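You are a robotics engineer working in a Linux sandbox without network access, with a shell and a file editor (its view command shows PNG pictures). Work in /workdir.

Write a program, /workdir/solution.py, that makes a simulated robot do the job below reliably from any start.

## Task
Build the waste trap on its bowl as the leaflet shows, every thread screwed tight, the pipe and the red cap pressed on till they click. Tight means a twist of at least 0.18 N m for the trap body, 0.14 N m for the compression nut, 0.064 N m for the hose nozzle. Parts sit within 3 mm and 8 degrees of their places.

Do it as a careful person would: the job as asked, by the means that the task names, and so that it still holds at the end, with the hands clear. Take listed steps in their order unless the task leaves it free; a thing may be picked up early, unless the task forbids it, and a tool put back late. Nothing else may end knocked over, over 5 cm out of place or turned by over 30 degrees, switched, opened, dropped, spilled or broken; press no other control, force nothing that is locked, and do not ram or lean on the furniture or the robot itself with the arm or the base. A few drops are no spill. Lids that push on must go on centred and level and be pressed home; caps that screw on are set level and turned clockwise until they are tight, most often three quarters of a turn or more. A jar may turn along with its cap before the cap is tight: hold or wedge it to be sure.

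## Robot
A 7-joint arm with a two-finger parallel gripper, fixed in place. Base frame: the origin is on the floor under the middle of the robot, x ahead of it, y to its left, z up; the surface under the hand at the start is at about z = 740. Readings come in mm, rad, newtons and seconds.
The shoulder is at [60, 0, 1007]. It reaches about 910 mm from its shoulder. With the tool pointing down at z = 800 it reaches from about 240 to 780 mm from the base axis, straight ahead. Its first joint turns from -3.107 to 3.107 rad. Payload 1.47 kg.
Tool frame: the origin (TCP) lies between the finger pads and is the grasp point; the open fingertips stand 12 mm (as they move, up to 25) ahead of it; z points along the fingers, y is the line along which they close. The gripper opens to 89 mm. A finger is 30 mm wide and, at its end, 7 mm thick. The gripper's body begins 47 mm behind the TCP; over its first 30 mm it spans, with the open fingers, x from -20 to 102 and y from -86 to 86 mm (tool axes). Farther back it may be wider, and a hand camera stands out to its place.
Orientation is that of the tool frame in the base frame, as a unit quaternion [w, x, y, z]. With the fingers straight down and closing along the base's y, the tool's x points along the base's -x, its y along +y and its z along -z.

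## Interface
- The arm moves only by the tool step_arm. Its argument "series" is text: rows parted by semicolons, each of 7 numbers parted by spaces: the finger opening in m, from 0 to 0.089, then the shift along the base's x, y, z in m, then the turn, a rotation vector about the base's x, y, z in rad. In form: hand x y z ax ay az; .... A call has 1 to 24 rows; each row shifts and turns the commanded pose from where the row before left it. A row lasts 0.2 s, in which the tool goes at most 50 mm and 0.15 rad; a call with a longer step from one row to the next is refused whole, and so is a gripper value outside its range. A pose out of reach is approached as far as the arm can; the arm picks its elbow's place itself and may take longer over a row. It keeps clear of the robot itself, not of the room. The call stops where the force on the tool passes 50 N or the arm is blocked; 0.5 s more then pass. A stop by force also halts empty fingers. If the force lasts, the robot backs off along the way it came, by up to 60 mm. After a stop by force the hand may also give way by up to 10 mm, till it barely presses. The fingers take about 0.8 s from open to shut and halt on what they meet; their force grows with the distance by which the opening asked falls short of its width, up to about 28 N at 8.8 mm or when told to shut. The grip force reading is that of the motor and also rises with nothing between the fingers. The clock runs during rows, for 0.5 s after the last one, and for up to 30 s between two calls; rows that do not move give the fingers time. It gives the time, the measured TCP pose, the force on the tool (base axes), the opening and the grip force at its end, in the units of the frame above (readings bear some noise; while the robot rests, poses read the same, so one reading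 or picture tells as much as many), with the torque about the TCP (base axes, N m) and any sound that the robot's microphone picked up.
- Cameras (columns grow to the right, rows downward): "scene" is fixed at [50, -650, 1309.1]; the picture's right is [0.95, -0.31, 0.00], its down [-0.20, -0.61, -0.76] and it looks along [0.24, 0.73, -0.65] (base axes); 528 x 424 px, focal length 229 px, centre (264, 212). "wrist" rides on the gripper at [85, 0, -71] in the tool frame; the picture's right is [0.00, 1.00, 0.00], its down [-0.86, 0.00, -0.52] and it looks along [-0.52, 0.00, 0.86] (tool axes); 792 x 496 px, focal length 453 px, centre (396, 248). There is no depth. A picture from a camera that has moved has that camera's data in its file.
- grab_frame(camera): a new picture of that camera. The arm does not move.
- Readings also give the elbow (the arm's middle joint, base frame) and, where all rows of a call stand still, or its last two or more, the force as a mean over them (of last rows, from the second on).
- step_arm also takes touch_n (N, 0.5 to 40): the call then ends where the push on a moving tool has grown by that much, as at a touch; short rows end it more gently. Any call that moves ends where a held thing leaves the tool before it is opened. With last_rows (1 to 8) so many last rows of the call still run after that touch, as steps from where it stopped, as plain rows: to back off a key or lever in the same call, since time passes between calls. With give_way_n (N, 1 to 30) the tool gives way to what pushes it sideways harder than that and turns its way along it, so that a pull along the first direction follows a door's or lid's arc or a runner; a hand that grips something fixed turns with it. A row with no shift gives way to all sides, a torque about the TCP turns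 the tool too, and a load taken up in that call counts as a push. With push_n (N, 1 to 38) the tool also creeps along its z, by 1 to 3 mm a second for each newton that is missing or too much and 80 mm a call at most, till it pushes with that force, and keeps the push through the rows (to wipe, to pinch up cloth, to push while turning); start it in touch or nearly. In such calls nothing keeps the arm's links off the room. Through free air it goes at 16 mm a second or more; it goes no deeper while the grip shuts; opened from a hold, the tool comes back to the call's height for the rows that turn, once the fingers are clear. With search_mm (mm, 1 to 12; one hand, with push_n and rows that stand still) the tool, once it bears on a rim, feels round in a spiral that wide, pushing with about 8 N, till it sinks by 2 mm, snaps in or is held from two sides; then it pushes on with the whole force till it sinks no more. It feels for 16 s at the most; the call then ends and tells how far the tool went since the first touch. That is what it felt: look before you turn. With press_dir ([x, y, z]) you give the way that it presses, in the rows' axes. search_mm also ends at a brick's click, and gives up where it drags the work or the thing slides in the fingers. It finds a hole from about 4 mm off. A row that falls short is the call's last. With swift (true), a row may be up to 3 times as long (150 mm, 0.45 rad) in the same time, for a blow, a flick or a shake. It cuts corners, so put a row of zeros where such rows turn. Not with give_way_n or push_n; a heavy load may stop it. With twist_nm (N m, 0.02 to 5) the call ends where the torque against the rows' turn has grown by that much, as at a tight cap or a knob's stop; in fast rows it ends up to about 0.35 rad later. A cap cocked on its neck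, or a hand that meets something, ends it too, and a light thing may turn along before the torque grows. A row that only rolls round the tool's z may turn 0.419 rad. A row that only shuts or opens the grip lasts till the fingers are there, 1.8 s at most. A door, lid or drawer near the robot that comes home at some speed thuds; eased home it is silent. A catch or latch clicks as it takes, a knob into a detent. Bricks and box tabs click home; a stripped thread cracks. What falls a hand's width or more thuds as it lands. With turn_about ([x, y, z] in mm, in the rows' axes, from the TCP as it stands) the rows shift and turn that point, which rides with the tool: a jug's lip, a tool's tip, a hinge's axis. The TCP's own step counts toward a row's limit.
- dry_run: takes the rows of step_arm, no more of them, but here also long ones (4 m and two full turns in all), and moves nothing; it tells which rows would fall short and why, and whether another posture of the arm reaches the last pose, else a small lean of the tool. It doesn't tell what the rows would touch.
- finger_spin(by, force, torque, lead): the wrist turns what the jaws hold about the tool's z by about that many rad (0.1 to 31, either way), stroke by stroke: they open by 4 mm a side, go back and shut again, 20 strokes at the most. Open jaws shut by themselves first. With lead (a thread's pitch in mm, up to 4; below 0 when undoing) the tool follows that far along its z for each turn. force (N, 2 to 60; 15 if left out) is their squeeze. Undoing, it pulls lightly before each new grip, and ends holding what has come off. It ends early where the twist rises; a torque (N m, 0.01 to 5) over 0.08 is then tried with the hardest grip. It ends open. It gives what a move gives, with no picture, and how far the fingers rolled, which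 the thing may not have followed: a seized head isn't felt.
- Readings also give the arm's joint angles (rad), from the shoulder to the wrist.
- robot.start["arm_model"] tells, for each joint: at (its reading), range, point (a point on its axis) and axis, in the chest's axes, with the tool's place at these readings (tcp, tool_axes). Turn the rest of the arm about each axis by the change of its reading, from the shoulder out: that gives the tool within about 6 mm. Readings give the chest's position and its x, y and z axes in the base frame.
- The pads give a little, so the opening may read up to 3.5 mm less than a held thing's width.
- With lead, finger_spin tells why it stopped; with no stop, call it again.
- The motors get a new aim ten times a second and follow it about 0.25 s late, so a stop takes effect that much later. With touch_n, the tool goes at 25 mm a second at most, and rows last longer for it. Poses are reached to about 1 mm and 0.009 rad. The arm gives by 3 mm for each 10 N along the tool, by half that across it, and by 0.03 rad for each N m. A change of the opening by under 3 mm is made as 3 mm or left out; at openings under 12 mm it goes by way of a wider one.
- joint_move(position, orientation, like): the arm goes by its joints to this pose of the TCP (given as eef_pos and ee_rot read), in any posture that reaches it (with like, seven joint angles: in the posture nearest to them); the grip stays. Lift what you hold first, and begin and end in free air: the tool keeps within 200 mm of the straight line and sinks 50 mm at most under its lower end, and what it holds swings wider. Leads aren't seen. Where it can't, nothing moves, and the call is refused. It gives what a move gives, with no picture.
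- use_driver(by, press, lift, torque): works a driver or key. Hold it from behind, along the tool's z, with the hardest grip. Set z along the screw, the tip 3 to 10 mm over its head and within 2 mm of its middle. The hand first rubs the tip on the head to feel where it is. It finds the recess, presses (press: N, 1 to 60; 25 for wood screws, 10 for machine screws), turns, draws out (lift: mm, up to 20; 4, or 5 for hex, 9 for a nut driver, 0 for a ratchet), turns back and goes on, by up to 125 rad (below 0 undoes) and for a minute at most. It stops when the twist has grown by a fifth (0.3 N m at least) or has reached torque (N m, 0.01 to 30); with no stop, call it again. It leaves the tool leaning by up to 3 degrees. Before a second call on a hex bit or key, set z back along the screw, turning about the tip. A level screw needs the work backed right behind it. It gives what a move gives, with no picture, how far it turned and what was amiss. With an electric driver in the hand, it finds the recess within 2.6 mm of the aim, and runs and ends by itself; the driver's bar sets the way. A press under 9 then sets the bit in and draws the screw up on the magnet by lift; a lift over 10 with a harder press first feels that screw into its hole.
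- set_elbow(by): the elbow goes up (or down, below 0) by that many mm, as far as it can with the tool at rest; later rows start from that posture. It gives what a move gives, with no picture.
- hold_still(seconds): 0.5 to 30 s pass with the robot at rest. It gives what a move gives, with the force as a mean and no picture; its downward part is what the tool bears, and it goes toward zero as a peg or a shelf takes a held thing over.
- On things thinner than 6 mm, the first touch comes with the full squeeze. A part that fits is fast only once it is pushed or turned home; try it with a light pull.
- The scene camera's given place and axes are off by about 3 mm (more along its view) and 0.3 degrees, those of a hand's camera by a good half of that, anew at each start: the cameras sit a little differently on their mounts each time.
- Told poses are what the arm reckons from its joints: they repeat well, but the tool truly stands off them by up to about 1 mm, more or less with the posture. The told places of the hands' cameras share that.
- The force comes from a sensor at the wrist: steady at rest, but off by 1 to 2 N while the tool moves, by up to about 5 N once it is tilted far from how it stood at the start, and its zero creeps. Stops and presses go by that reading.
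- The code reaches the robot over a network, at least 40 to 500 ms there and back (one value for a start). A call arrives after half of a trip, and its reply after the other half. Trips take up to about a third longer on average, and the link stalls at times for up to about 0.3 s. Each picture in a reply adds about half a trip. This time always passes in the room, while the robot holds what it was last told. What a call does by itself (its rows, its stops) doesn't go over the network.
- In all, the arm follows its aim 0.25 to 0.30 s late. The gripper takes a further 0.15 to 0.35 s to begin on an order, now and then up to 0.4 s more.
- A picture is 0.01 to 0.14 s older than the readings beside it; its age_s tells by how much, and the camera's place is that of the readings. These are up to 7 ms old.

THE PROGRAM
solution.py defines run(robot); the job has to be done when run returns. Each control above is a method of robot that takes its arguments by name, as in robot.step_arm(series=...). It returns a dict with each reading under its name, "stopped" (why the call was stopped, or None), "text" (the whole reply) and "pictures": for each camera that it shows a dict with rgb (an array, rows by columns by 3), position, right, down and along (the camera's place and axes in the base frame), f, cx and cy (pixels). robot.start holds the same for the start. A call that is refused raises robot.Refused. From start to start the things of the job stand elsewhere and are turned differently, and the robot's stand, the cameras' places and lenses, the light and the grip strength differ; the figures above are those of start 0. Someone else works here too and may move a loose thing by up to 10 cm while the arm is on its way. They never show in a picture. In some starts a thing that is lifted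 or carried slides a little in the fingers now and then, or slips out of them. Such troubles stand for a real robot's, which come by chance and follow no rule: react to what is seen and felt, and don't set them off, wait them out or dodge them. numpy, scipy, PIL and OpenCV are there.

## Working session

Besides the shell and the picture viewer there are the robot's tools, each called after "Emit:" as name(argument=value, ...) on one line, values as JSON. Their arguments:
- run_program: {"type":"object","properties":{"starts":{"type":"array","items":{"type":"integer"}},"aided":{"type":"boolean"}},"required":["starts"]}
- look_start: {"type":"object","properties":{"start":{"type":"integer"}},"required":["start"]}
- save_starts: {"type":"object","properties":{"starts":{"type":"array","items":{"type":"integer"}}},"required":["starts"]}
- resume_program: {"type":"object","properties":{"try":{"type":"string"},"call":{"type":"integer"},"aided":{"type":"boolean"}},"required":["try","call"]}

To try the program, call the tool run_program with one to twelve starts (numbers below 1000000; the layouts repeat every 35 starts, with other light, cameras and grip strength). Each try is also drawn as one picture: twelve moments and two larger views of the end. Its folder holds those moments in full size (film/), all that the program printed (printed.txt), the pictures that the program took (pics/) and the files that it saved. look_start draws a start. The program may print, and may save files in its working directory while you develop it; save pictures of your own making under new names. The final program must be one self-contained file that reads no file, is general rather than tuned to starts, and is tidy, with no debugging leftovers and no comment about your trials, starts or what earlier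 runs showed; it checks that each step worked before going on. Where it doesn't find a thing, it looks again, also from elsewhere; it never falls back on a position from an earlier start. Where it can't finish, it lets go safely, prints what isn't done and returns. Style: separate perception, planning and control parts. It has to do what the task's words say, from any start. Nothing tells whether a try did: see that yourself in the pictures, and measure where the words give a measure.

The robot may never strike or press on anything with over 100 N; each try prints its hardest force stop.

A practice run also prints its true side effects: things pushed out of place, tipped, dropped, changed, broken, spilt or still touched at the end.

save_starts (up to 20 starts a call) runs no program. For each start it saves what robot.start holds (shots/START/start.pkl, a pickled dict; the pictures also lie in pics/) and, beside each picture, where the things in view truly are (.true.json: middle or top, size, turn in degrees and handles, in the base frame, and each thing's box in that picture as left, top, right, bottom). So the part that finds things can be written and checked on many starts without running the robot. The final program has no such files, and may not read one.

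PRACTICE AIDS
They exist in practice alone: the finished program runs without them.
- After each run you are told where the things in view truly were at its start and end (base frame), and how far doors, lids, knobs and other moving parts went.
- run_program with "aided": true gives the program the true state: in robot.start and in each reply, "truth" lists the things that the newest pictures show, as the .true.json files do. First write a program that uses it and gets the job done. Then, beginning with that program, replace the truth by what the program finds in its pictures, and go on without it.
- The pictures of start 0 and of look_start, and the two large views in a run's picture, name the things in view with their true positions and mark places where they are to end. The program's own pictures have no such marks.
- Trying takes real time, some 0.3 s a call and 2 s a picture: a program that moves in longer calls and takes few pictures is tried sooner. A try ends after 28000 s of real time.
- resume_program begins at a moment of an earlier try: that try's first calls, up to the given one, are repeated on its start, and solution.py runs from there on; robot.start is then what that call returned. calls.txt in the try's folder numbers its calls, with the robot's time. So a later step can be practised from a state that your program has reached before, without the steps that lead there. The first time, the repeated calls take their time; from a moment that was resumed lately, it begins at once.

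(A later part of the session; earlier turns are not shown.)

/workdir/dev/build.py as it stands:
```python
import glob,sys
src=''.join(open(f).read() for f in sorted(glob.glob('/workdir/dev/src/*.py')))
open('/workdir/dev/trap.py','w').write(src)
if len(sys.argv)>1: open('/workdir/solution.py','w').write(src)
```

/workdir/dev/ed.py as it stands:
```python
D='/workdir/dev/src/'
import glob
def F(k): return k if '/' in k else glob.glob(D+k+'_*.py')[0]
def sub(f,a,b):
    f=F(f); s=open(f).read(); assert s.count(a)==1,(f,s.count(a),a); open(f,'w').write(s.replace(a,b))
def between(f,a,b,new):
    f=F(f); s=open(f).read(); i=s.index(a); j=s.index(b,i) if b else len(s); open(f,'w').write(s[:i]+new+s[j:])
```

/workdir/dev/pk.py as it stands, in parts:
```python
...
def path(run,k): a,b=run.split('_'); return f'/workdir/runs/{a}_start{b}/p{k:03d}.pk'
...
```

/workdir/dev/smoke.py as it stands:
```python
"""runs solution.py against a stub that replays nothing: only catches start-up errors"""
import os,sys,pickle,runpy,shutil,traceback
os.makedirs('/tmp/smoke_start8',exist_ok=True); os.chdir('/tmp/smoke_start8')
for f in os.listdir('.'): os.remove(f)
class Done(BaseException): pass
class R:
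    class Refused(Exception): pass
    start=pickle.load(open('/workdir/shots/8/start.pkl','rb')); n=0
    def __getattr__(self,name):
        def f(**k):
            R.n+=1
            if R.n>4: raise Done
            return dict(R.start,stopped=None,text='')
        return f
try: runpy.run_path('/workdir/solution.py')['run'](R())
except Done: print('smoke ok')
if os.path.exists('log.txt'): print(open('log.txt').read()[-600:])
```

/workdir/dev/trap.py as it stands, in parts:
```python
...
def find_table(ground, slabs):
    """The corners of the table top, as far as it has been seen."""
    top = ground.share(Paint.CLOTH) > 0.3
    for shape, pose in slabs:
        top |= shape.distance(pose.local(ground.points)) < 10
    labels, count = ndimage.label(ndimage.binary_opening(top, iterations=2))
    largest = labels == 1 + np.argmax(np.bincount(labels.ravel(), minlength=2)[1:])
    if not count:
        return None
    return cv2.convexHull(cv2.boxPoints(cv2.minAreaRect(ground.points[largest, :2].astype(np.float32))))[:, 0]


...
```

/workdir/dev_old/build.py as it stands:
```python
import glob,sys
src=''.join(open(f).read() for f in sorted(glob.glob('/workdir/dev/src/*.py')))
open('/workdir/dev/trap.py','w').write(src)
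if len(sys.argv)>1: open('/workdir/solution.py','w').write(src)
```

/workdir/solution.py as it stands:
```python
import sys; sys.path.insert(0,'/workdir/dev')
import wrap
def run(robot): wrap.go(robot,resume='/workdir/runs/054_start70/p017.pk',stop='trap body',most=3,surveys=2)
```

```bash
cd /workdir; sed -n 1,388p dev/src/40_plan.py
```

```text
@dataclass
class Grasp:
    part: Part
    hold: Pose          # the part in the tool frame
    width: float        # the opening at which the pads meet it
    opening: float      # the opening to come and go with

    @property
    def by_wall(self):
        return self.part.by_wall(self.width)

    def tool(self, pose):
        return pose @ self.hold.inverse()


@dataclass
class Transfer:
    grasp: Grasp
    rest: Pose = None   # where the part is set down on the table; None if it goes onto the trap


def lowest_corner(R, offsets, width):
    """The height of the fingers' lowest corner over the point that they hold, which lies at offsets from their tips."""
    return -offsets @ R[2] - 15 * abs(R[2, 0]) - (width / 2 + 11) * abs(R[2, 1])


def between_pads(offsets, points, margin):
    """How many of some points lie between the pads, for each offset of their origin from the fingertips."""
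    x, _, z = np.moveaxis(offsets[:, None] + points, -1, 0)
    return np.sum((np.abs(x) < 15 + margin) & (z < margin) & (z > -34), 1)


def pinches(part, pose, outward, tilts=None, aslant=True):
    """Ways to grip a rigid part across its axis: tool poses, widths and costs.

    With tilts, the part is to be set down on the table at one of them; without, it is to go onto the trap.
    The hand is then to stand upright, unless it may be aslant.
    """
    across = np.cross(UP, pose.axis if abs(pose.axis[2]) < 0.99 else outward)
    across = unit(across - pose.axis * (across @ pose.axis))
    frames = np.column_stack([np.cross(across, pose.axis), across, pose.axis]) @ yawed(deg(np.arange(0, 360, 15)))
    drums, floor = part.shape.pieces[0].drums, pose.apply(part.shape.cloud(6))[:, 2].min()
    widest, slants = drums[:, 0].max(), deg(np.arange(-70, 71, 10) if aslant else [0])
    drums = drums[drums[:, 2] - drums[:, 1] > 9] if tilts else drums[drums[:, 0] == part.grip[0]]
    offsets = np.array(list(itertools.product(np.arange(-12, 12.1, 1.5), [0], -np.arange(1.5, 25, 1.5))))
    found = []
    for (radius, low, high), tilt, slant in itertools.product(drums, tilts or [0], slants):
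        held, lying, count = pitched(slant - tilt) @ DOWN, abs(np.sin(tilt)) > 0.5, (high - low) // 25 + 1
        wider = np.array([[side * np.sqrt(r ** 2 - radius ** 2), 0, z] for r, a, b in part.shape.pieces[0].drums if r > radius + 0.3
                          for side in (-1, 0, 1) for z in np.linspace(a, b, 6)]).reshape(-1, 3)
        turns = frames @ held
        turns = turns[(turns[:, 2, 2] < -0.3) & (np.abs(turns[:, 2, 1]) < 0.55)]
        turns = turns[np.abs(turns[:, :, 1] @ pose.R[:, 0]) > 0.9] if part.keyed and lying else turns
        for site in low + (high - low) * (np.arange(count) + 0.5) / count:
            contact = between_pads(offsets, np.outer(np.arange(low + 0.5, high) - site, held[2]), -0.7)
            free = between_pads(offsets, (wider - site * UP) @ held, 1.5) == 0
            costs = np.where(free & (contact >= 6), 0.06 * np.maximum(14 - contact, 0), np.inf) + slant ** 2 * (1 if tilts else 2)
            costs += 0.01 * np.abs(offsets[:, 0]) + 0.004 * np.abs(offsets[:, 2] + 9) + 0.004 * abs(site - part.shape.height / 2)
            if tilts:
                under = widest if lying else part.shape.height - site if tilt else site
                drop = np.maximum(-under - lowest_corner(pitched(slant) @ DOWN, offsets, 0), 0)
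                costs += np.where(drop < (0.4 * MOST_DROP if lying else MOST_DROP), 0.05 * drop, np.inf) + 0.01 * (widest - radius)
            centre = pose.p + site * pose.axis
            for R in turns:
                clear = centre[2] + lowest_corner(R, offsets, 2 * radius) > floor + 1.4
                left = np.where(clear, costs + angle_between(R[:, 2], -UP) ** 2, np.inf)
                for _ in range(5):
                    if np.isfinite(left.min()):
                        offset = offsets[left.argmin()]
                        found.append((centre - R @ (offset + fingertip(2 * radius) * UP), R, 2 * radius, left.min()))
                        left[np.linalg.norm(offsets - offset, axis=1) < 4] = np.inf
    p, R, widths, costs = map(np.array, zip(*found)) if found else np.zeros((4, 0))
    return Pose(p, R), widths, costs


def level_pinches(centre, across, width, banks=(0,)):
    """Ways to grip something with the fingers side by side, or banked to one side, and the hand at any slant."""
    across = unit(across * [1, 1, 0])
    frame = np.column_stack([np.cross(across, UP), across, UP])
    banks, slants, flips, depths = (a.ravel() for a in np.meshgrid(banks, deg(np.arange(-60, 61, 10)), (0, np.pi), (-4, 2, 8)))
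    turns = frame @ turn(np.outer(banks, X)) @ pitched(slants) @ DOWN @ yawed(flips)
    tools = Pose(centre - turns[:, :, 2] * (fingertip(width) - depths)[:, None], turns)
    return tools, np.full(len(tools), width), slants ** 2 + banks ** 2 - 0.03 * depths


def fetching_pinches(part, pose):
    """Yields ways to grip a lying part that serve only to fetch it nearer: by its two ends, or by its side branch."""
    if part.shape.height < 75:
        yield level_pinches(pose.p + pose.axis * part.shape.height / 2, pose.axis, part.shape.height)
    if part.keyed:
        piece = part.shape.pieces[-1]
        (radius, low, high), branch = max(piece.drums, key=lambda drum: drum[0]), pose @ piece.frame
        yield level_pinches(branch.p + branch.axis * (low + high) / 2, np.cross(UP, branch.axis), 2 * radius,
                            deg(np.arange(-30, 31, 10)))


def all_round(pose, tools):
    """Tool poses given in a ring's frame, repeated at every turn about its axis."""
    return Pose.stack([pose @ Pose(R=yawed(yaw)) @ tool for tool in tools for yaw in deg(np.arange(0, 360, 15))])


def ring_grips(part, pose):
    """Ways to take a ring: by its wall with one finger inside it, or across if it is stiff enough while on its peg."""
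    if part.grip and on_peg(pose):
        width = 2 * part.grip[0]
        tools = all_round(pose, [Pose((part.grip[1] + fingertip(width)) * UP, DOWN)])
        return tools, np.full(len(tools), width), np.zeros(len(tools))
    inner, outer = part.wall
    chord = np.sqrt(inner ** 2 - 15 ** 2)       # where the inner pad's corners meet the wall
    width, tools, costs = outer - chord, [], []
    ways = [(part.lean, BOSS + 0.6)] if on_peg(pose) else itertools.product(deg([0, 11, 22]), (0.6, 1.6, 2.6))
    for lean, height in ways:
        R = turn(-lean * X) @ DOWN
        tip = np.array([0, chord + 0.4, height]) - R @ [0, 0.85 - width / 2, fingertip(width)]
        tools += [Pose(tip, R), Pose(tip, R @ yawed(np.pi))]
        costs.append(0.5 * lean + 0.3 * height)
    tools = all_round(pose, tools)
    return tools, np.full(len(tools), width), np.repeat(costs, len(tools) // len(costs))


def on_peg(pose):
    return abs(pose.p[2] - TABLE - PEG) < 2.5 and pose.tilt < deg(8)


def resting_turn(grasp, tilts):
    """The rotation of a held part, but for its yaw, that has its axis at one of some tilts and the hand most upright."""
    hold = grasp.hold
    R = pitched(min(wrap(np.array(tilts) + np.arctan2(hold.axis[0], -hold.axis[2])), key=abs)) @ DOWN @ hold.R
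    return swing(R[:, 2], UP) @ R if grasp.part.ring else R


class Relief:
    """The heights of things on a grid over the table, each widened by two cells."""

    CELL, COUNT = 9.0, 280

    def __init__(self, things):
        heights = np.full((self.COUNT, self.COUNT), TABLE)
        for shape, pose in things:
            points = pose.apply(shape.cloud(6))
            np.maximum.at(heights, self.cells(points), points[:, 2])
        self.heights = ndimage.maximum_filter(heights, 5)

    def cells(self, points):
        return tuple(np.moveaxis(np.clip(points[..., :2] / self.CELL + self.COUNT / 2, 0, self.COUNT - 1).astype(int), -1, 0))

    def under(self, points):
        return self.heights[self.cells(points)]


MOST_DROP = 10.0        # how far over the table a part may be let go when the fingers reach lower than it
WALL_SQUEEZE = 5.5      # how much narrower than a ring's wall the fingers are told to shut
WALL_SLACK = 5.5        # how much wider than a ring's wall the fingers come
SLACKS = (14, 4), (8, 1)    # how much wider than a rigid part they come, and the room they need then
STANDOFF = 50.0         # how far from a grasp the hand stops to look
HOVER = 22.0            # how far over the trap a part waits while both are measured
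HEADROOM = 20.0         # how far over other things a part is carried
PITFALLS = {SPOUT: INLET, PLUG: INLET, GASKET: SPOUT}      # parts that would be lost in another, or caught round it, if they fell on it


class Planner:
    """Chooses views, routes, grasps and resting places that the arm can reach without touching anything."""

    def __init__(self, chain, world):
        self.chain, self.world = chain, world
        self.failed = []        # tool poses from which a grip or a look went wrong
        self.overrun = deg(5)   # how far past the yaw at which it was set on the trap body comes tight

    def outward(self, point):
        return heading(bearing(point - self.chain.shoulder))

    # ---- reach and clearance

    def reach(self, tools, then=()):
        """Postures for tool poses and what each costs; infinite where they, or the poses that follow, fail."""
        q, reached = self.chain.solve(tools)
        points = self.chain.forward(q)[1]
        room = self.arm_room(q)
        for later in then:
            later_q, later_reached = self.chain.solve(later, q, rounds=12)
            reached, room = reached & later_reached, np.minimum(room, self.arm_room(later_q))
        for failed in self.failed:
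            reached &= (np.linalg.norm(tools.p - failed.p, axis=1) > 70) | (np.einsum('nij,ij->n', tools.R, failed.R) < 2.85)
        strain = 0.02 * q[:, 6] ** 2 + 0.1 * q[:, 4] ** 2 + 0.5 * np.maximum(0.3 - np.abs(q[:, 5]), 0)
        strain += 5 * np.maximum(self.chain.stretch(points) - 0.95, 0) + 0.01 * np.maximum(25 - room, 0)
        return q, np.where(reached & (np.abs(q[:, 6]) < 2.75) & (room > 0), strain, np.inf)

    def arm_room(self, q):
        """The room round the forearm and the wrist, whose housing stands out along the sixth axis."""
        _, joints, axes = self.chain.forward(q)
        shares = np.linspace(0, 1, 6)[:, None]
        lines = [(joints[:, 3], joints[:, 4]), (joints[:, 4] - 40 * axes[:, 5], joints[:, 4] + 40 * axes[:, 5])]
        points = np.concatenate([a[:, None] * (1 - shares) + b[:, None] * shares for a, b in lines], 1)
        return np.minimum(clearance(points, self.world.obstacles(), 120.0) - 78, points[..., 2].min(1) - TABLE - 68)

    def hand_room(self, tools, opening, but=None, extra=()):
        """The room round the hand: to the table and the slabs under it, and to all else."""
        world, things = self.world, self.world.obstacles(but) + list(extra)
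        digits, palm = tools.apply(fingers(round(opening)).cloud(6)), tools.apply(PALM.cloud(14))
        below = [np.minimum(clearance(points, world.slabs(), 15.0), points[..., 2].min(1) - TABLE) for points in (digits, palm)]
        return np.minimum(below[0], below[1] - 8), np.minimum(clearance(digits, things, 25.0), clearance(palm, things, 30.0) - 5)

    # ---- routes

    @staticmethod
    def bulk(opening, grasp):
        """Points all over the hand and what it holds, in the tool frame."""
        load = [grasp.hold.apply(grasp.part.shape.cloud(8))] if grasp else []
        return np.vstack([fingers(round(opening)).cloud(10), PALM.cloud(20), *load])

    def raised(self, q, height, opening, grasp, back=0.0):
        """A posture over the given one with everything above a height, drawn in as far as reach demands."""
        tool = self.chain.forward(q)[0][0].backed(back)
        rise = max(height - tool.apply(self.bulk(opening, grasp))[:, 2].min(), 0)
        if rise + back < 3:
            return q
        options = tool.shifted(rise * UP - np.outer([0, 30, -40, 60, -80, 100, 150], self.outward(tool.p)))
        postures, reached = self.chain.solve(options, q)
        return postures[reached.argmax()] if reached.any() else None

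    def legs(self, start, goal):
        """Postures that split a joint move till the tool neither sags nor strays far from the straight line."""
        points = self.chain.forward(np.linspace(start, goal, 9))[0].p
        sag = points[[0, -1], 2].min() - points[:, 2].min()
        if sag < 25 and np.linalg.norm(points - np.linspace(points[0], points[-1], 9), axis=1).max() < 120:
            return [goal]
        return self.legs(start, (start + goal) / 2) + self.legs((start + goal) / 2, goal)

    def route(self, start, goal, opening, grasp):
        """Postures that lead from one posture to another over everything on the table, or None."""
        def routes():
            if flat_distance(*self.chain.forward([start, goal])[0].p) < 45:
                yield [goal]
            for extra, back in itertools.product((0, 60, 120, 200, 280), (0, 80)):
                vias = [self.raised(q, self.world.top() + 30 + extra, opening, grasp, back) for q in (start, goal)]
                if all(via is not None for via in vias):
                    yield [via for via, q in zip(vias, (start, goal)) if via is not q] + [goal]

        for route in routes():
            ends = list(zip([start] + route, route))
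            postures = np.concatenate([np.linspace(a, b, 4 + int(np.abs(b - a).max() / 0.06)) for a, b in ends])
            path = self.chain.forward(postures)[0]
            room = np.minimum(*self.hand_room(path, opening))
            if grasp:
                load = (path @ grasp.hold).apply(grasp.part.shape.cloud(8))
                room = np.minimum(room, clearance(load, self.world.obstacles() + self.world.slabs()))
            arm_room = self.arm_room(postures)
            if room.min() > min(6, room[0] - 2, room[-1] - 2) and arm_room.min() > min(-10, arm_room[0] - 5):
                return [posture for a, b in ends for posture in self.legs(a, b)]
        return None

    def way_out(self, tool, opening, grasp):
        """A short shift that takes the hand, and what it holds, to where it has more room, both round it and over it."""
        shifts = np.vstack([25 * UP, *(rise * UP + 50 * heading(deg(np.arange(0, 360, 30))) for rise in (30, 10))])
        bulk, things = tool.apply(self.bulk(opening, grasp)), self.world.obstacles(grasp and grasp.part)
        along = [clearance(bulk + share * shifts[:, None], things, 20.0) for share in (0.15, 0.3, 0.6, 1)]
        over = [clearance(bulk + shifts[:, None] + rise * UP, things, 20.0) for rise in (25, 50, 75, 100)]
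        merit = 4 * np.minimum(np.min(along, 0), 3) + along[-1] + np.mean(over, 0) + 0.1 * shifts[:, 2]
        return shifts[np.argmax(merit - self.reach(tool.shifted(shifts))[1])]

    def low_way(self, start, start_q, goal, goal_q, grasp):
        """Tool poses that carry a part low over everything, well inside the table's edges and past its pitfall, or None."""
        world, part = self.world, grasp.part
        count = 3 + int(max(flat_distance(start.p, goal.p) / 20, np.abs(goal_q - start_q).max() / 0.08))
        seeds, steps = np.linspace(start_q, goal_q, count), np.arange(count)
        turns = np.concatenate([[start.R], self.chain.forward(seeds[1:-1])[0].R, [goal.R]])
        middle, shares = grasp.hold.apply(part.shape.middle), steps[:, None] / (count - 1)
        a, b = start.apply(middle), goal.apply(middle)
        relief, bulk = Relief(world.obstacles(part) + world.slabs()), self.bulk(grasp.width, grasp)
        best, least = None, np.inf
        for bow in (0, 0.6, -0.6, 1.4, -1.4):
            track = a + shares * (b - a) + bow * shares * (1 - shares) * np.cross(UP, b - a)
            points = Pose(track - turns @ middle, turns).apply(bulk)
            needs = track[:, 2] + np.max(relief.under(points) + HEADROOM - points[..., 2], 1)
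            needs[[0, -1]] = np.maximum(needs[[0, -1]], (a[2], b[2]))
            track[:, 2] = np.max(needs - 35 * np.maximum(np.abs(steps[:, None] - steps) - 1, 0), 1)
            tools = Pose(track - turns @ middle, turns)
            risks = (track[:, 2] - TABLE + 20) * (1 + 4 * np.exp(-np.maximum(inside_by(world.outline, track), -100) / 80))
            risks += 3000 * (part in PITFALLS) * (flat_distance(track, world.seat(PITFALLS.get(part, part)).p) < 45)
            risk = risks[1:] @ np.linalg.norm(np.diff(track, axis=0), axis=1)
            q = self.chain.follow(tools[1:], start_q) if risk < least else None
            if q is not None and self.arm_room(q).min() > -10 and np.abs(q[-1] - goal_q).max() < 1.3:
                best, least = [*tools, goal], risk
        return best

    # ---- views

    @staticmethod
    def camera_poses(target, rays, ups, distance, aside=0.0):
        """Tool poses from which the camera sees the target along rays, a little over the picture's middle and so far aside."""
        right = unit(np.cross(rays, ups))
        axes = np.stack([right, np.cross(rays, right), rays], -1) @ pitched(aside) @ turn(deg(-6) * X)
        return Pose(target - distance * rays, axes) @ CAMERA.inverse()

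    def sweep(self, again):
        """Views of the whole table: outward on the way there, inward on the way back."""
        views = []
        for angles, radius, slant, distance in ((range(-45, 106, 25), 690, 19, 560), (range(90, -31, -40), 390, -12, 470)):
            for out in heading(deg(np.array(angles) + 12 * again)):
                target = self.chain.shoulder * [1, 1, 0] + (radius + 40 * again) * out + TABLE * UP
                ray = np.sin(deg(slant)) * out - np.cos(deg(slant)) * UP
                views.append(self.camera_poses(target, ray, out, distance))
        return Pose.stack(views)

    def views(self, target, distance, but=None, laden=False):
        """Two postures from which a point shows from well apart. A laden hand looks past its load, to the left and the right."""
        world, out = self.world, self.outward(target)
        rays = np.array([np.sin(slant) * heading(bearing(out) + angle) - np.cos(slant) * UP
                         for slant in deg([12, 24, 36]) for angle in deg(np.arange(0, 360, 30))])
        rays = np.tile(rays, (3, 1))
        ups = np.repeat(heading(bearing(out) + deg([0, 70, -70])), len(rays) // 3, 0)
        eyes, around, hidden = target - distance * rays, target + 30 * heading(deg([0, 90, 180, 270])), 0
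        for point in (target, *around):
            for shape, pose in world.covers(but):
                beyond = point + (point - eyes) * (point[2] - TABLE - 4) / (eyes[:, 2:] - point[2])
                if flat_distance(pose.p, target) > 5:
                    hidden += shape.hides(pose.local(beyond), pose.local(eyes))
        options = []
        for aside in deg([-25, 25] if laden else [0]):
            tools = self.camera_poses(target, rays, ups, distance, aside)
            q, cost = self.reach(tools)
            cost += np.where(self.hand_room(tools, 89)[1] > 15, 0.15 * hidden, np.inf) + 0.3 * angle_between(tools.axis, -UP) ** 2
            options.append((tools, q, cost))
        first, second = options[0], options[-1]
        pairs = first[2][:, None] + second[2] + 2 * np.maximum(deg(42) - angle_between(rays[:, None], rays), 0)
        best = np.unravel_index(pairs.argmin(), pairs.shape)
        return [(tools[k], q[k]) for (tools, q, _), k in zip((first, second), best)] if np.isfinite(pairs.min()) else []

    # ---- grasps

    def sound_grasps(self, part, pose, tools, widths, slack, margin):
        """For each tool pose, what gripping the part there costs; infinite if it can't be done."""
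        cost = self.reach(tools.backed(STANDOFF), (tools, tools.shifted(40 * UP)))[1]
        for width in np.unique(widths):
            for opening, back, own in ((width, 0, -0.3), (width + slack, 0, 1.5), (width + slack, 18, 1.5),
                                       (width + slack, STANDOFF, 4)):
                some = np.flatnonzero((widths == width) & np.isfinite(cost))
                if not len(some):
                    break
                at = tools[some].backed(back)
                points = at.apply(np.vstack([fingers(round(opening + 1)).cloud(6), PALM.cloud(14)]))
                if part.ring and on_peg(pose):
                    good = clearance(points, self.world.covers(part), 10.0) > margin
                elif part.ring:
                    below, beside = self.hand_room(at, opening, part)
                    good = (below > -1) & (beside > -0.5)
                    cost[some] += 0.05 * (np.maximum(8 - beside, 0) + np.maximum(4 - below, 0))
                else:
                    good = clearance(points, [(part.shape, pose)], 5.0) > own
                    below, beside = self.hand_room(at[good], opening, part)
                    good[good] = (below > 1.2) & (beside > margin)
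                cost[some[~good]] = np.inf
        return cost

    def grasps(self, part, pose, tools, widths, costs):
        """Yields sound grasps out of those given, the cheap ones and those with more room first."""
        order = np.argsort(costs)
        for slack, margin in [(WALL_SLACK, 1.5)] if part.by_wall(widths.max(initial=0)) else SLACKS:
            seen = set()
            for first in range(0, len(order), 100):
                some = np.array([k for k in order[first:first + 100] if tools.R[k].round(2).tobytes() not in seen])
                if not len(some):
                    continue
                total = costs[some] + self.sound_grasps(part, pose, tools[some], widths[some], slack, margin)
                for k in some[np.argsort(total)][:np.isfinite(total).sum()]:
                    if tools.R[k].round(2).tobytes() not in seen:
                        seen.add(tools.R[k].round(2).tobytes())
                        yield Grasp(part, tools[k].inverse() @ pose, widths[k], widths[k] + slack)

    def over_seat(self, grasp):
        """The best pose in which to set a held part on the trap, at its seat's height, or None.

        The camera has to have the trap in view. The pipe may go in at another yaw, since it can be turned afterwards.
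        """
        part, seat = grasp.part, self.world.seat(grasp.part)
        _, down, along = CAMERA.local(grasp.hold.apply(-(HOVER + 10) * UP))
        if abs(down) > 0.5 * along:
            return None
        yaws = np.array([part.lead_in + self.overrun]) if part is TRAP else deg(np.arange(-180, 180, 15))
        poses = seat @ Pose(np.zeros((len(yaws), 3)), yawed(yaws))
        tools = grasp.tool(poses)
        cost = self.reach(tools.shifted((part.mouth + HOVER) * UP), [tools])[1]
        room = self.hand_room(tools.shifted((part.mouth + 7 if part.ring else 3 * part.clicks) * UP), grasp.opening, part)[1]
        cost += np.where(room > (-10 if grasp.by_wall else 0.5), 0.03 * np.maximum(10 - room, 0), np.inf)
        cost += (0.2 * (yaws != 0) + 0.05 * np.abs(yaws)) * part.keyed
        return poses[cost.argmin()] if np.isfinite(cost.min()) else None
```

```bash
cd /workdir; sed -n 436,562p dev/src/40_plan.py; cat dev/sum.py; cat dev/sol_dev.py dev/sol_inject.py
```

```text
        while np.isfinite(merit.max()) and len(found) < 12:
            found.append(points[merit.argmax()])
            merit[flat_distance(points, found[-1]) < 40] = -np.inf
        return np.array(found).reshape(-1, 3)

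    def resting_place(self, grasp, R, spots):
        """The best pose in which to set a held part down, at some yaw of a rotation, or None."""
        world, shape = self.world, grasp.part.shape
        R = yawed(deg(np.arange(0, 360, 20))) @ R
        ranks, R = np.repeat(np.arange(len(spots)), len(R)), np.tile(R, (len(spots), 1, 1))
        poses = Pose(spots[ranks] - (R @ shape.middle) * [1, 1, 0] - np.min(R[:, 2] @ shape.cloud(8).T, 1)[:, None] * UP, R)
        points = poses.apply(shape.cloud(8))
        feet = points[:, points[0, :, 2] < points[0, :, 2].min() + SLAB + 1] if len(points) else points
        good = np.all((world.floor(feet) == spots[ranks, 2:]) & (world.from_slab_edges(feet) > 4), 1)
        good &= clearance(points, world.obstacles(grasp.part), 10.0) > 8
        if not good.any():
            return None
        poses, tools = poses[good], grasp.tool(poses[good])
        cost = self.reach(tools.shifted(30 * UP), (tools, tools.backed(STANDOFF)))[1]
        cost += 0.03 * ranks[good] + 0.6 * np.sum(poses.axis * self.outward(poses.p), 1)
        for k in np.argsort(cost)[:np.isfinite(cost).sum()]:
            drop = max(world.floor(poses.p[k]) - tools[k].apply(fingers(round(grasp.opening)).cloud(6))[:, 2].min(), 0)
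            below, beside = self.hand_room(tools[[k]].shifted(drop * UP), grasp.opening, grasp.part)
            if beside > 8 and below > -1 and drop < MOST_DROP + 1:
                return poses[k]
        return None

    def approachable(self, grasp, pose, start):
        """Whether a route leads from a posture to the standoff of a grasp."""
        q = self.chain.solve(Pose.stack([grasp.tool(pose).backed(STANDOFF)]))[0][0]
        return self.route(start, q, grasp.opening, None) is not None

    def way_up(self, grasp, pose):
        """The shift by which to take a part up: along its peg, aslant out from under the trap, or else straight up."""
        part, tool = grasp.part, grasp.tool(pose)
        if part is INLET and pose.tilt < deg(20):
            return 40 * pose.axis
        bulk, points = tool.apply(self.bulk(grasp.width, grasp)), pose.apply(part.shape.cloud(8))
        if np.min(points[:, 2] - self.world.floor(points)) > 4 or clearance(bulk + 25 * UP, self.world.tower()) > 12:
            return 25 * UP
        return self.way_out(tool, grasp.width, grasp)

    def goes_low(self, grasp, pose, rest):
        """Whether a part can be carried to a resting place without being raised high."""
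        ends = Pose.stack([grasp.tool(pose).shifted(self.way_up(grasp, pose)), grasp.tool(rest).shifted(30 * UP)])
        q = self.chain.solve(ends)[0]
        return self.low_way(ends[0], q[0], ends[1], q[1], grasp) is not None

    def transfer(self, part, pose, start):
        """What to do next with a loose part: onto the trap if that can be done, else a step toward it. None if neither."""
        spots, high = self.spots(part, pose.p), []
        for grasp, R in self.moves(part, pose):
            end = self.over_seat(grasp) if R is None else self.resting_place(grasp, R, spots)
            if end is not None and self.approachable(grasp, pose, start):
                if R is None or self.goes_low(grasp, pose, end):
                    return Transfer(grasp, None if R is None else end)
                high.append(Transfer(grasp, end))
                if len(high) == 12:
                    break
        return high[0] if high else None

    def moves(self, part, pose):
        """Yields grasps, each with the rotation in which to set the part down, or None to take it to the trap.

        The best is to take it there with the hand upright, if need be after standing it up. Then come taking it
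        there aslant, laying it on its side, and merely fetching it nearer.
        """
        def moved(tilts, aslant):
            ways = ring_grips(part, pose) if part.ring else pinches(part, pose, self.outward(pose.p), tilts, aslant)
            for grasp in itertools.islice(self.grasps(part, pose, *ways), 40):
                yield grasp, tilts and resting_turn(grasp, tilts)

        if part is not INLET:
            yield from moved(None, False)
            yield from moved([0], True)
        if part.aslant:
            yield from moved(None, True)
        if not part.ring:
            yield from moved([part.laid, -part.laid], True)
            yield from moved([np.pi], True) if pose.axis[2] < -0.9 else ()
            for ways in fetching_pinches(part, pose) if abs(pose.axis[2]) < 0.3 else ():
                yield from ((grasp, pose.R) for grasp in self.grasps(part, pose, *ways))

    # ---- shoves

    def slides(self, part, pose):
        """Shifts by which a part can slide over the table or down off a slab, the one to the best place first."""
        world, points, things = self.world, pose.apply(part.shape.cloud(6)), self.world.obstacles(part)
        if np.min(points[:, 2] - world.floor(points)) > 4:
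            return []
        shifts = np.concatenate([length * heading(deg(np.arange(0, 360, 20))) for length in (35, 60, 85)])
        swept = np.concatenate([points + share * shifts[:, None] for share in np.linspace(0.1, 1, 10)], 1)
        free = clearance(swept, things) > min(clearance(points, things), 2) - 1
        free &= np.min(swept[..., 2] - world.floor(swept.reshape(-1, 3)).reshape(swept.shape[:2]), 1) > -5
        places = np.append(pose.apply(part.shape.middle)[:2], points[:, 2].min()) + np.vstack([shifts, np.zeros(3)])
        merit = self.rate_places(part, places)[0]
        free &= (merit[:-1] > merit[-1] + 5) & (inside_by(world.outline, places[:-1]) > 40)
        return shifts[free][np.argsort(-merit[:-1][free])]

    def shove(self, part, pose, start):
        """How to slide a part that can't be gripped where it lies: a pose for the shut fingers, and their shift. None if there is none.

        The fingertips go down to the floor behind it, or inside a ring.
        """
        points = pose.apply(part.shape.cloud(4))
        foot = np.append(pose.apply(part.shape.middle)[:2], points[:, 2].min() + 1)
        yaws, slants, leads = (a.ravel() for a in np.meshgrid(deg(np.arange(0, 360, 30)), deg(np.arange(-45, 46, 15)),
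                                                              np.arange(-part.shape.radius - 20, 12, 4)))
        for shift in self.slides(part, pose):
            way, turns = unit(shift), yawed(bearing(shift) + yaws) @ pitched(slants) @ DOWN
            corners = np.outer(-15 * np.sign(turns[:, 2, 0].round(2)), X) + fingertip(0) * UP
            tools = Pose(foot + np.outer(leads, way) - np.einsum('nij,nj->ni', turns, corners), turns)
            gaps = [fingers(0).distance(at.inverse().apply(points)).min(1) for at in (tools, tools.backed(8), tools.shifted(7 * way))]
            some = np.flatnonzero((gaps[0] > 2.5) & (gaps[1] > 2.5) & (gaps[2] < 0))
            if not len(some):
                continue
            tools = tools[some]
            stations = [tools, tools.backed(18), tools.shifted(shift / 2), tools.shifted(shift), tools.shifted(shift).backed(STANDOFF)]
            q, cost = self.reach(tools.backed(STANDOFF), stations)
            cost += slants[some] ** 2 + 0.5 * np.abs(np.cos(yaws[some])) * (leads[some] < -10)
            for at in stations:
                below, beside = self.hand_room(at, 0, part)
                cost += np.where((below > 0) & (beside > 1), 0.03 * np.maximum(8 - beside, 0), np.inf)
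            for k in np.argsort(cost)[:min(np.isfinite(cost).sum(), 3)]:
                if self.route(start, q[k], 0, None) is not None:
                    return tools[k], shift
        return None
"""per-start summary of a run: setbacks, contacts, measurements"""
import sys,glob,re
for d in sorted(glob.glob(f'/workdir/runs/{sys.argv[1]}_start*'),key=lambda d:int(d.split('start')[1])):
    L=open(d+'/log.txt').read().split('\n'); o=[]; part=''; n=0; last=''
    for l in L:
        m=re.match(r'#(\d+)',l)
        if m:
            n=m.group(1)
            if 'leant' in l or 'stops so far' in l and 'force' in l.split('stopped')[-1] and 'changed by' not in l: o.append(f'!{n}')
        if '========' in l: part=l.split('========')[1].split(' call')[0].split(); o.append('|'+(part[0][:4] if part[-1]=='washer' else part[-1][:4]))
        elif 'SETBACK' in l:
            t=l.split('SETBACK ')[1]
            if (t,n)!=last: o.append(f'[{n}:{t[:22]}]')
            last=(t,n)
        elif 'touch_down() ->' in l and len(sys.argv)>2: v=l.split('-> ')[1].strip(); o.append('t'+(v if v=='None' else f'{float(v):.0f}'))
        elif ' spin(' in l: o.append('+' if 'True' in l else '-')
        elif 'press() ->' in l and float(l.split('-> ')[1])>9: o.append(f"P{float(l.split('-> ')[1]):.0f}")
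        elif 'HEARD' in l: o.append('*'+l.split('heard: ')[1][:5].strip("',"))
        elif ' put_down(' in l: o.append('put')
        elif ' regrasp(' in l: o.append('rg')
        elif ' find_stand(' in l: o.append('STAND')
        elif ' survey(' in l: o.append('sv')
        elif 'hover()' in l: o.append('h')
        elif 'carry() -> False' in l: o.append('HIGH')
        elif 'CRASH' in l or 'ABORT' in l or '== END' in l: o.append(l[3:22])
    print(d.split('start')[1],' '.join(o).replace('+ +','++').replace('- -','--').replace('+ +','++').replace('- +','-+'))
import sys; sys.path.insert(0,'/workdir/dev')
import wrap
def run(robot): wrap.go(robot,most=10,surveys=6)
import sys; sys.path.insert(0,'/workdir/dev')
import wrap as dev
from trap import *
def run(robot):
    dev.inject([SEAL,WASHER,GASKET,PLUG,SPOUT,LOCKNUT]); dev.go(robot,most=20,surveys=6)
```

```bash
cd /workdir; cat > /tmp/e3.py <<'E'
import sys; sys.path.insert(0,'/workdir/dev')
from ed import *
sub('24','''    labels, count = ndimage.label(ndimage.binary_opening(top, iterations=2))
    largest = labels == 1 + np.argmax(np.bincount(labels.ravel(), minlength=2)[1:])
    if not count:
        return None
''','''    labels = ndimage.label(ndimage.binary_opening(top, iterations=2))[0]
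    largest = labels == 1 + np.argmax(np.bincount(labels.ravel())[1:])
''')
E
python3 /tmp/e3.py; python3 dev/build.py; cp dev/sol_dev.py solution.py; python3 dev/smoke.py | head -1
```

```text
smoke ok
```

Emit:
run_program(starts=[158,159,160,164,165,173,174,141,144,162,163,147], aided=true)

```text
start 158: the program ran to its end; ended at 1166 s after 553 calls; force stops 0; side effects: none; picture: runs/066_start158/film.png
truly, at the start (base frame, mm): trap bowl stand middle [358.0, 313.0, 770.0], turned 43.0 degrees; flat washer middle [581.0, 46.0, 768.0], turned -29.0 degrees; trap body middle [237.0, 575.0, 787.0], turned 37.0 degrees; compression nut middle [82.0, 416.0, 759.0], turned 58.0 degrees; inlet pipe middle [714.0, 141.0, 764.0], turned -43.0 degrees; hose nozzle middle [665.0, -31.0, 753.0], turned -109.0 degrees; blanking cap middle [543.0, 156.0, 758.0], turned 154.0 degrees; trap leaflet middle [562.0, 534.0, 873.0], turned -45.0 degrees; inlet parts board middle [563.0, 137.0, 759.0], turned -29.0 degrees
truly, at the end (base frame, mm): trap bowl stand middle [356.0, 310.0, 770.0], turned 38.0 degrees; flat washer middle [356.0, 310.0, 912.0], turned 23.0 degrees; trap body middle [348.0, 320.0, 825.0], turned 39.0 degrees; compression nut middle [356.0, 310.0, 858.0], turned 29.0 degrees; inlet pipe middle [337.0, 295.0, 875.0], turned 38.0 degrees; hose nozzle middle [304.0, 269.0, 908.0], turned -155.0 degrees; blanking cap middle [304.0, 269.0, 921.0], turned 115.0 degrees; trap leaflet middle [562.0, 534.0, 873.0], turned -45.0 degrees; inlet parts board middle [563.0, 137.0, 759.0], turned -29.0 degrees; trap parts board middle [136.0, 559.0, 754.0], turned -37.0 degrees
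truly, parts that move: worktop joint sample thumb wheel turns from 0 (shut) to 1080 (open) degrees: 0 at the start, 0 to 0 on the way, 0 at the end
The trap is built.

start 159: the program ran to its end; ended at 1350 s after 667 calls; force stops 0; side effects: none; picture: runs/066_start159/film.png
truly, at the start (base frame, mm): trap bowl stand middle [496.0, 142.0, 770.0], turned 64.0 degrees; flat washer middle [536.0, -217.0, 768.0], turned -71.0 degrees; trap body middle [687.0, 522.0, 787.0], turned -55.0 degrees; compression nut middle [447.0, 451.0, 758.0], turned -122.0 degrees; inlet pipe middle [622.0, -135.0, 774.0], turned -141.0 degrees; hose nozzle middle [584.0, -310.0, 753.0], turned 10.0 degrees; blanking cap middle [570.0, -102.0, 759.0], turned 144.0 degrees; inlet parts board middle [582.0, -137.0, 759.0], turned -71.0 degrees
truly, at the end (base frame, mm): trap bowl stand middle [496.0, 142.0, 770.0], turned 64.0 degrees; flat washer middle [496.0, 142.0, 912.0], turned -29.0 degrees; trap body middle [484.0, 147.0, 825.0], turned 66.0 degrees; compression nut middle [496.0, 142.0, 858.0], turned -128.0 degrees; inlet pipe middle [486.0, 119.0, 875.0], turned 66.0 degrees; hose nozzle middle [469.0, 81.0, 908.0], turned -141.0 degrees; blanking cap middle [469.0, 81.0, 921.0], turned -178.0 degrees; inlet parts board middle [582.0, -137.0, 759.0], turned -71.0 degrees; trap parts board middle [603.0, 412.0, 754.0], turned -82.0 degrees; trap leaflet middle [877.0, 130.0, 873.0], turned -91.0 degrees
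truly, parts that move: worktop joint sample thumb wheel turns from 0 (shut) to 1080 (open) degrees: 0 at the start, 0 to 0 on the way, 0 at the end
inlet pipe: it has left the fingers
red cap: the fingers missed it
The trap is built.

start 160: the program ran to its end; ended at 1309 s after 538 calls; force stops 0; side effects: none; picture: runs/066_start160/film.png
truly, at the start (base frame, mm): trap bowl stand middle [364.0, 359.0, 770.0], turned -133.0 degrees; sealing ring middle [173.0, 447.0, 768.0], turned -43.0 degrees; compression washer middle [100.0, 515.0, 769.0], turned -43.0 degrees; flat washer middle [596.0, 90.0, 768.0], turned -44.0 degrees; trap body middle [280.0, 492.0, 787.0], turned 1.0 degrees; compression nut middle [216.0, 688.0, 761.0], turned -173.0 degrees; inlet pipe middle [633.0, 187.0, 784.0], turned -19.0 degrees; hose nozzle middle [683.0, 27.0, 752.0], turned -144.0 degrees; blanking cap middle [533.0, 152.0, 758.0], turned 73.0 degrees; trap parts board middle [184.0, 532.0, 754.0], turned -43.0 degrees
truly, at the end (base frame, mm): trap bowl stand middle [363.0, 359.0, 770.0], turned -140.0 degrees; flat washer middle [363.0, 359.0, 912.0], turned -2.0 degrees; trap body middle [372.0, 349.0, 825.0], turned -140.0 degrees; compression nut middle [363.0, 359.0, 858.0], turned 149.0 degrees; inlet pipe middle [382.0, 375.0, 875.0], turned -138.0 degrees; hose nozzle middle [413.0, 403.0, 908.0], turned 71.0 degrees; blanking cap middle [413.0, 403.0, 921.0], turned 113.0 degrees; trap parts board middle [184.0, 532.0, 754.0], turned -43.0 degrees; trap leaflet middle [649.0, 504.0, 873.0], turned -44.0 degrees; inlet parts board middle [602.0, 182.0, 759.0], turned -44.0 degrees
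red cap: the fingers missed it
The trap is built.

start 164: the program ran to its end; ended at 1194 s after 506 calls; force stops 0; side effects: none; picture: runs/066_start164/film.png
truly, at the start (base frame, mm): trap bowl stand middle [319.0, 400.0, 770.0], turned 81.0 degrees; sealing ring middle [160.0, 588.0, 768.0], turned -42.0 degrees; compression washer middle [86.0, 655.0, 769.0], turned -42.0 degrees; flat washer middle [555.0, 177.0, 768.0], turned -42.0 degrees; trap body middle [281.0, 648.0, 787.0], turned 99.0 degrees; compression nut middle [6.0, 622.0, 758.0], turned 173.0 degrees; inlet pipe middle [649.0, 247.0, 771.0], turned -23.0 degrees; hose nozzle middle [590.0, 322.0, 769.0], turned 48.0 degrees; blanking cap middle [554.0, 349.0, 758.0], turned 65.0 degrees; trap parts board middle [170.0, 674.0, 754.0], turned -42.0 degrees
truly, at the end (base frame, mm): trap bowl stand middle [319.0, 400.0, 770.0], turned 78.0 degrees; flat washer middle [318.0, 400.0, 912.0], turned -2.0 degrees; trap body middle [306.0, 403.0, 825.0], turned 78.0 degrees; compression nut middle [319.0, 400.0, 858.0], turned 134.0 degrees; inlet pipe middle [314.0, 376.0, 875.0], turned 77.0 degrees; hose nozzle middle [305.0, 335.0, 908.0], turned 123.0 degrees; blanking cap middle [305.0, 335.0, 921.0], turned 118.0 degrees; inlet parts board middle [556.0, 269.0, 759.0], turned -42.0 degrees; trap leaflet middle [561.0, 671.0, 873.0], turned -48.0 degrees; trap parts board middle [170.0, 674.0, 754.0], turned -42.0 degrees
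red cap: the fingers missed it
The trap is built.

start 165: the program ran to its end; ended at 1441 s after 668 calls; force stops 0; side effects: none; picture: runs/066_start165/film.png
truly, at the start (base frame, mm): trap bowl stand middle [444.0, 351.0, 770.0], turned -146.0 degrees; sealing ring middle [199.0, 530.0, 768.0], turned -31.0 degrees; compression washer middle [113.0, 581.0, 769.0], turned -31.0 degrees; flat washer middle [613.0, 83.0, 768.0], turned -55.0 degrees; trap body middle [124.0, 675.0, 787.0], turned 59.0 degrees; compression nut middle [206.0, 733.0, 761.0], turned 106.0 degrees; inlet pipe middle [681.0, 80.0, 767.0], turned 162.0 degrees; hose nozzle middle [685.0, 226.0, 769.0], turned 29.0 degrees; blanking cap middle [536.0, 229.0, 758.0], turned 113.0 degrees; trap parts board middle [192.0, 616.0, 754.0], turned -31.0 degrees
truly, at the end (base frame, mm): trap bowl stand middle [442.0, 351.0, 770.0], turned -157.0 degrees; flat washer middle [442.0, 350.0, 912.0], turned -33.0 degrees; trap body middle [447.0, 339.0, 825.0], turned -161.0 degrees; compression nut middle [442.0, 351.0, 858.0], turned 44.0 degrees; inlet pipe middle [465.0, 360.0, 875.0], turned -157.0 degrees; hose nozzle middle [503.0, 376.0, 908.0], turned 100.0 degrees; blanking cap middle [503.0, 376.0, 921.0], turned -137.0 degrees; trap leaflet middle [679.0, 536.0, 873.0], turned -40.0 degrees; inlet parts board middle [634.0, 173.0, 759.0], turned -54.0 degrees
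trap body: it does not face as it should
compression washer: it has left the fingers
The trap is built.

start 173: the program ran to its end; ended at 1169 s after 521 calls; force stops 0; side effects: none; picture: runs/066_start173/film.png
truly, at the start (base frame, mm): trap bowl stand middle [548.0, -13.0, 770.0], turned 110.0 degrees; sealing ring middle [548.0, 202.0, 768.0], turned -85.0 degrees; compression washer middle [538.0, 302.0, 769.0], turned -85.0 degrees; flat washer middle [582.0, -418.0, 768.0], turned -68.0 degrees; trap body middle [747.0, 161.0, 787.0], turned -110.0 degrees; compression nut middle [699.0, 391.0, 758.0], turned 169.0 degrees; inlet pipe middle [692.0, -253.0, 771.0], turned 15.0 degrees; hose nozzle middle [555.0, -353.0, 769.0], turned -68.0 degrees; blanking cap middle [507.0, -415.0, 758.0], turned 65.0 degrees; trap parts board middle [613.0, 258.0, 754.0], turned -85.0 degrees
truly, at the end (base frame, mm): trap bowl stand middle [547.0, -13.0, 770.0], turned 104.0 degrees; flat washer middle [547.0, -13.0, 912.0], turned -29.0 degrees; trap body middle [535.0, -16.0, 825.0], turned 104.0 degrees; compression nut middle [547.0, -13.0, 858.0], turned 120.0 degrees; inlet pipe middle [554.0, -37.0, 875.0], turned 105.0 degrees; hose nozzle middle [564.0, -77.0, 908.0], turned -90.0 degrees; blanking cap middle [564.0, -77.0, 921.0], turned 36.0 degrees; trap parts board middle [613.0, 258.0, 754.0], turned -85.0 degrees; trap leaflet middle [924.0, -28.0, 873.0], turned -91.0 degrees; inlet parts board middle [623.0, -336.0, 759.0], turned -68.0 degrees
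The trap is built.

start 174: the program ran to its end; ended at 1153 s after 532 calls; force stops 0; side effects: none; picture: runs/066_start174/film.png
truly, at the start (base frame, mm): trap bowl stand middle [356.0, 317.0, 770.0], turned -146.0 degrees; sealing ring middle [89.0, 431.0, 768.0], turned -45.0 degrees; compression washer middle [18.0, 502.0, 769.0], turned -45.0 degrees; trap body middle [227.0, 542.0, 787.0], turned -88.0 degrees; compression nut middle [93.0, 614.0, 761.0], turned 75.0 degrees; inlet pipe middle [667.0, 103.0, 768.0], turned 5.0 degrees; hose nozzle middle [526.0, 70.0, 769.0], turned -27.0 degrees; blanking cap middle [482.0, 25.0, 758.0], turned 65.0 degrees; trap parts board middle [103.0, 516.0, 754.0], turned -45.0 degrees
truly, at the end (base frame, mm): trap bowl stand middle [352.0, 315.0, 770.0], turned -145.0 degrees; flat washer middle [352.0, 315.0, 912.0], turned 20.0 degrees; trap body middle [360.0, 305.0, 825.0], turned -144.0 degrees; compression nut middle [352.0, 315.0, 857.0], turned -15.0 degrees; inlet pipe middle [372.0, 329.0, 875.0], turned -145.0 degrees; hose nozzle middle [406.0, 353.0, 908.0], turned 7.0 degrees; blanking cap middle [406.0, 353.0, 921.0], turned 155.0 degrees; trap leaflet middle [561.0, 541.0, 873.0], turned -45.0 degrees; inlet parts board middle [566.0, 128.0, 759.0], turned -27.0 degrees; trap parts board middle [103.0, 516.0, 754.0], turned -45.0 degrees
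inlet pipe: the trap is out of reach in this grasp
The trap is built.

start 141: the program ran to its end; ended at 1362 s after 657 calls; force stops 0; side effects: none; picture: runs/066_start141/film.png
truly, at the start (base frame, mm): trap bowl stand middle [403.0, 407.0, 770.0], turned -148.0 degrees; sealing ring middle [222.0, 529.0, 768.0], turned -51.0 degrees; compression washer middle [160.0, 607.0, 769.0], turned -51.0 degrees; flat washer middle [633.0, 172.0, 768.0], turned -35.0 degrees; trap body middle [277.0, 647.0, 787.0], turned -78.0 degrees; compression nut middle [232.0, 737.0, 761.0], turned -51.0 degrees; inlet pipe middle [732.0, 217.0, 764.0], turned 83.0 degrees; hose nozzle middle [599.0, 234.0, 769.0], turned 163.0 degrees; blanking cap middle [618.0, 332.0, 758.0], turned -55.0 degrees
truly, at the end (base frame, mm): trap bowl stand middle [402.0, 407.0, 770.0], turned -158.0 degrees; flat washer middle [402.0, 407.0, 912.0], turned 8.0 degrees; trap body middle [406.0, 394.0, 825.0], turned -159.0 degrees; compression nut middle [402.0, 407.0, 858.0], turned -97.0 degrees; inlet pipe middle [424.0, 417.0, 875.0], turned -156.0 degrees; hose nozzle middle [462.0, 433.0, 908.0], turned -175.0 degrees; blanking cap middle [462.0, 433.0, 921.0], turned -71.0 degrees; inlet parts board middle [624.0, 264.0, 759.0], turned -35.0 degrees; trap parts board middle [245.0, 612.0, 754.0], turned -51.0 degrees; trap leaflet middle [636.0, 652.0, 873.0], turned -46.0 degrees
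sealing ring: it has left the fingers
The trap is built.

start 144: the program ran to its end; ended at 1113 s after 568 calls; force stops 0; side effects: none; picture: runs/066_start144/film.png
truly, at the start (base frame, mm): trap bowl stand middle [270.0, 395.0, 770.0], turned -122.0 degrees; sealing ring middle [94.0, 559.0, 768.0], turned -40.0 degrees; compression washer middle [18.0, 624.0, 769.0], turned -40.0 degrees; flat washer middle [492.0, 164.0, 768.0], turned -44.0 degrees; trap body middle [230.0, 702.0, 787.0], turned -116.0 degrees; compression nut middle [22.0, 746.0, 758.0], turned -62.0 degrees; inlet pipe middle [536.0, 340.0, 771.0], turned 164.0 degrees; hose nozzle middle [570.0, 218.0, 769.0], turned -82.0 degrees; blanking cap middle [338.0, 243.0, 758.0], turned 104.0 degrees; trap parts board middle [101.0, 645.0, 754.0], turned -40.0 degrees
truly, at the end (base frame, mm): trap bowl stand middle [269.0, 395.0, 770.0], turned -128.0 degrees; flat washer middle [270.0, 395.0, 912.0], turned -2.0 degrees; trap body middle [279.0, 387.0, 825.0], turned -128.0 degrees; compression nut middle [269.0, 395.0, 858.0], turned -163.0 degrees; inlet pipe middle [284.0, 415.0, 875.0], turned -127.0 degrees; hose nozzle middle [309.0, 448.0, 908.0], turned -38.0 degrees; blanking cap middle [309.0, 448.0, 921.0], turned 176.0 degrees; inlet parts board middle [497.0, 256.0, 759.0], turned -44.0 degrees; trap leaflet middle [519.0, 650.0, 873.0], turned -45.0 degrees; trap parts board middle [101.0, 645.0, 754.0], turned -40.0 degrees
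The trap is built.

start 162: the program ran to its end; ended at 1258 s after 575 calls; force stops 1, the hardest at 50 N; side effects: none; picture: runs/066_start162/film.png
truly, at the start (base frame, mm): trap bowl stand middle [354.0, 321.0, 770.0], turned -86.0 degrees; sealing ring middle [139.0, 478.0, 768.0], turned -33.0 degrees; compression washer middle [55.0, 533.0, 769.0], turned -33.0 degrees; flat washer middle [533.0, 9.0, 768.0], turned -50.0 degrees; trap body middle [261.0, 568.0, 787.0], turned -103.0 degrees; compression nut middle [166.0, 694.0, 761.0], turned -81.0 degrees; inlet pipe middle [557.0, 189.0, 771.0], turned 53.0 degrees; hose nozzle middle [585.0, 42.0, 769.0], turned -28.0 degrees; blanking cap middle [456.0, 216.0, 746.0], turned -50.0 degrees; trap parts board middle [135.0, 564.0, 754.0], turned -33.0 degrees
truly, at the end (base frame, mm): trap bowl stand middle [351.0, 321.0, 770.0], turned -85.0 degrees; flat washer middle [350.0, 321.0, 912.0], turned -4.0 degrees; trap body middle [364.0, 322.0, 825.0], turned -83.0 degrees; compression nut middle [351.0, 321.0, 858.0], turned -155.0 degrees; inlet pipe middle [349.0, 346.0, 875.0], turned -86.0 degrees; hose nozzle middle [346.0, 387.0, 908.0], turned 53.0 degrees; blanking cap middle [346.0, 387.0, 921.0], turned -48.0 degrees; trap leaflet middle [599.0, 439.0, 873.0], turned -49.0 degrees; inlet parts board middle [548.0, 99.0, 759.0], turned -50.0 degrees; trap parts board middle [135.0, 564.0, 754.0], turned -33.0 degrees
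inlet pipe: the fingers missed it
The trap is built.

start 163: the program ran to its end; ended at 1679 s after 838 calls; force stops 0; side effects: none; picture: runs/066_start163/film.png
truly, at the start (base frame, mm): trap bowl stand middle [398.0, 427.0, 770.0], turned -158.0 degrees; flat washer middle [600.0, 164.0, 768.0], turned -56.0 degrees; trap body middle [295.0, 694.0, 787.0], turned 81.0 degrees; compression nut middle [230.0, 810.0, 761.0], turned 139.0 degrees; inlet pipe middle [669.0, 225.0, 784.0], turned 8.0 degrees; hose nozzle middle [561.0, 222.0, 769.0], turned -56.0 degrees; blanking cap middle [618.0, 442.0, 746.0], turned -36.0 degrees
truly, at the end (base frame, mm): trap bowl stand middle [397.0, 428.0, 770.0], turned -163.0 degrees; flat washer middle [397.0, 429.0, 912.0], turned -28.0 degrees; trap body middle [401.0, 416.0, 825.0], turned -162.0 degrees; compression nut middle [397.0, 428.0, 858.0], turned 18.0 degrees; inlet pipe middle [421.0, 435.0, 875.0], turned -163.0 degrees; hose nozzle middle [461.0, 447.0, 908.0], turned -51.0 degrees; blanking cap middle [461.0, 447.0, 921.0], turned 83.0 degrees; inlet parts board middle [625.0, 253.0, 759.0], turned -56.0 degrees; trap leaflet middle [595.0, 712.0, 873.0], turned -46.0 degrees; trap parts board middle [186.0, 693.0, 754.0], turned -60.0 degrees
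truly, parts that move: worktop joint sample thumb wheel turns from 0 (shut) to 1080 (open) degrees: 0 at the start, 0 to 0 on the way, 0 at the end
trap body: the fingers missed it
red cap: it has left the fingers
red cap: it does not come to lie as it should
red cap: it has left the fingers
red cap: it has left the fingers
The trap is built.

start 147: the program ran to its end; ended at 1193 s after 525 calls; force stops 0; side effects: none; picture: runs/066_start147/film.png
truly, at the start (base frame, mm): trap bowl stand middle [361.0, 350.0, 770.0], turned -149.0 degrees; sealing ring middle [114.0, 448.0, 768.0], turned -44.0 degrees; compression washer middle [43.0, 518.0, 769.0], turned -44.0 degrees; flat washer middle [512.0, 58.0, 768.0], turned -56.0 degrees; trap body middle [279.0, 551.0, 787.0], turned -109.0 degrees; compression nut middle [117.0, 634.0, 761.0], turned 135.0 degrees; inlet pipe middle [549.0, 154.0, 771.0], turned 126.0 degrees; hose nozzle middle [492.0, 128.0, 769.0], turned 147.0 degrees; blanking cap middle [402.0, 115.0, 758.0], turned -62.0 degrees; trap leaflet middle [581.0, 502.0, 873.0], turned -44.0 degrees; trap parts board middle [127.0, 533.0, 754.0], turned -44.0 degrees; inlet parts board middle [535.0, 147.0, 759.0], turned -56.0 degrees
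truly, at the end (base frame, mm): trap bowl stand middle [361.0, 349.0, 770.0], turned -154.0 degrees; flat washer middle [362.0, 349.0, 912.0], turned -6.0 degrees; trap body middle [366.0, 338.0, 825.0], turned -155.0 degrees; compression nut middle [361.0, 349.0, 858.0], turned 94.0 degrees; inlet pipe middle [383.0, 360.0, 875.0], turned -155.0 degrees; hose nozzle middle [420.0, 378.0, 908.0], turned 175.0 degrees; blanking cap middle [420.0, 378.0, 921.0], turned -88.0 degrees; trap leaflet middle [581.0, 502.0, 873.0], turned -44.0 degrees; inlet parts board middle [535.0, 147.0, 759.0], turned -56.0 degrees; trap parts board middle [128.0, 533.0, 754.0], turned -44.0 degrees
sealing ring: it has left the fingers
The trap is built.
```

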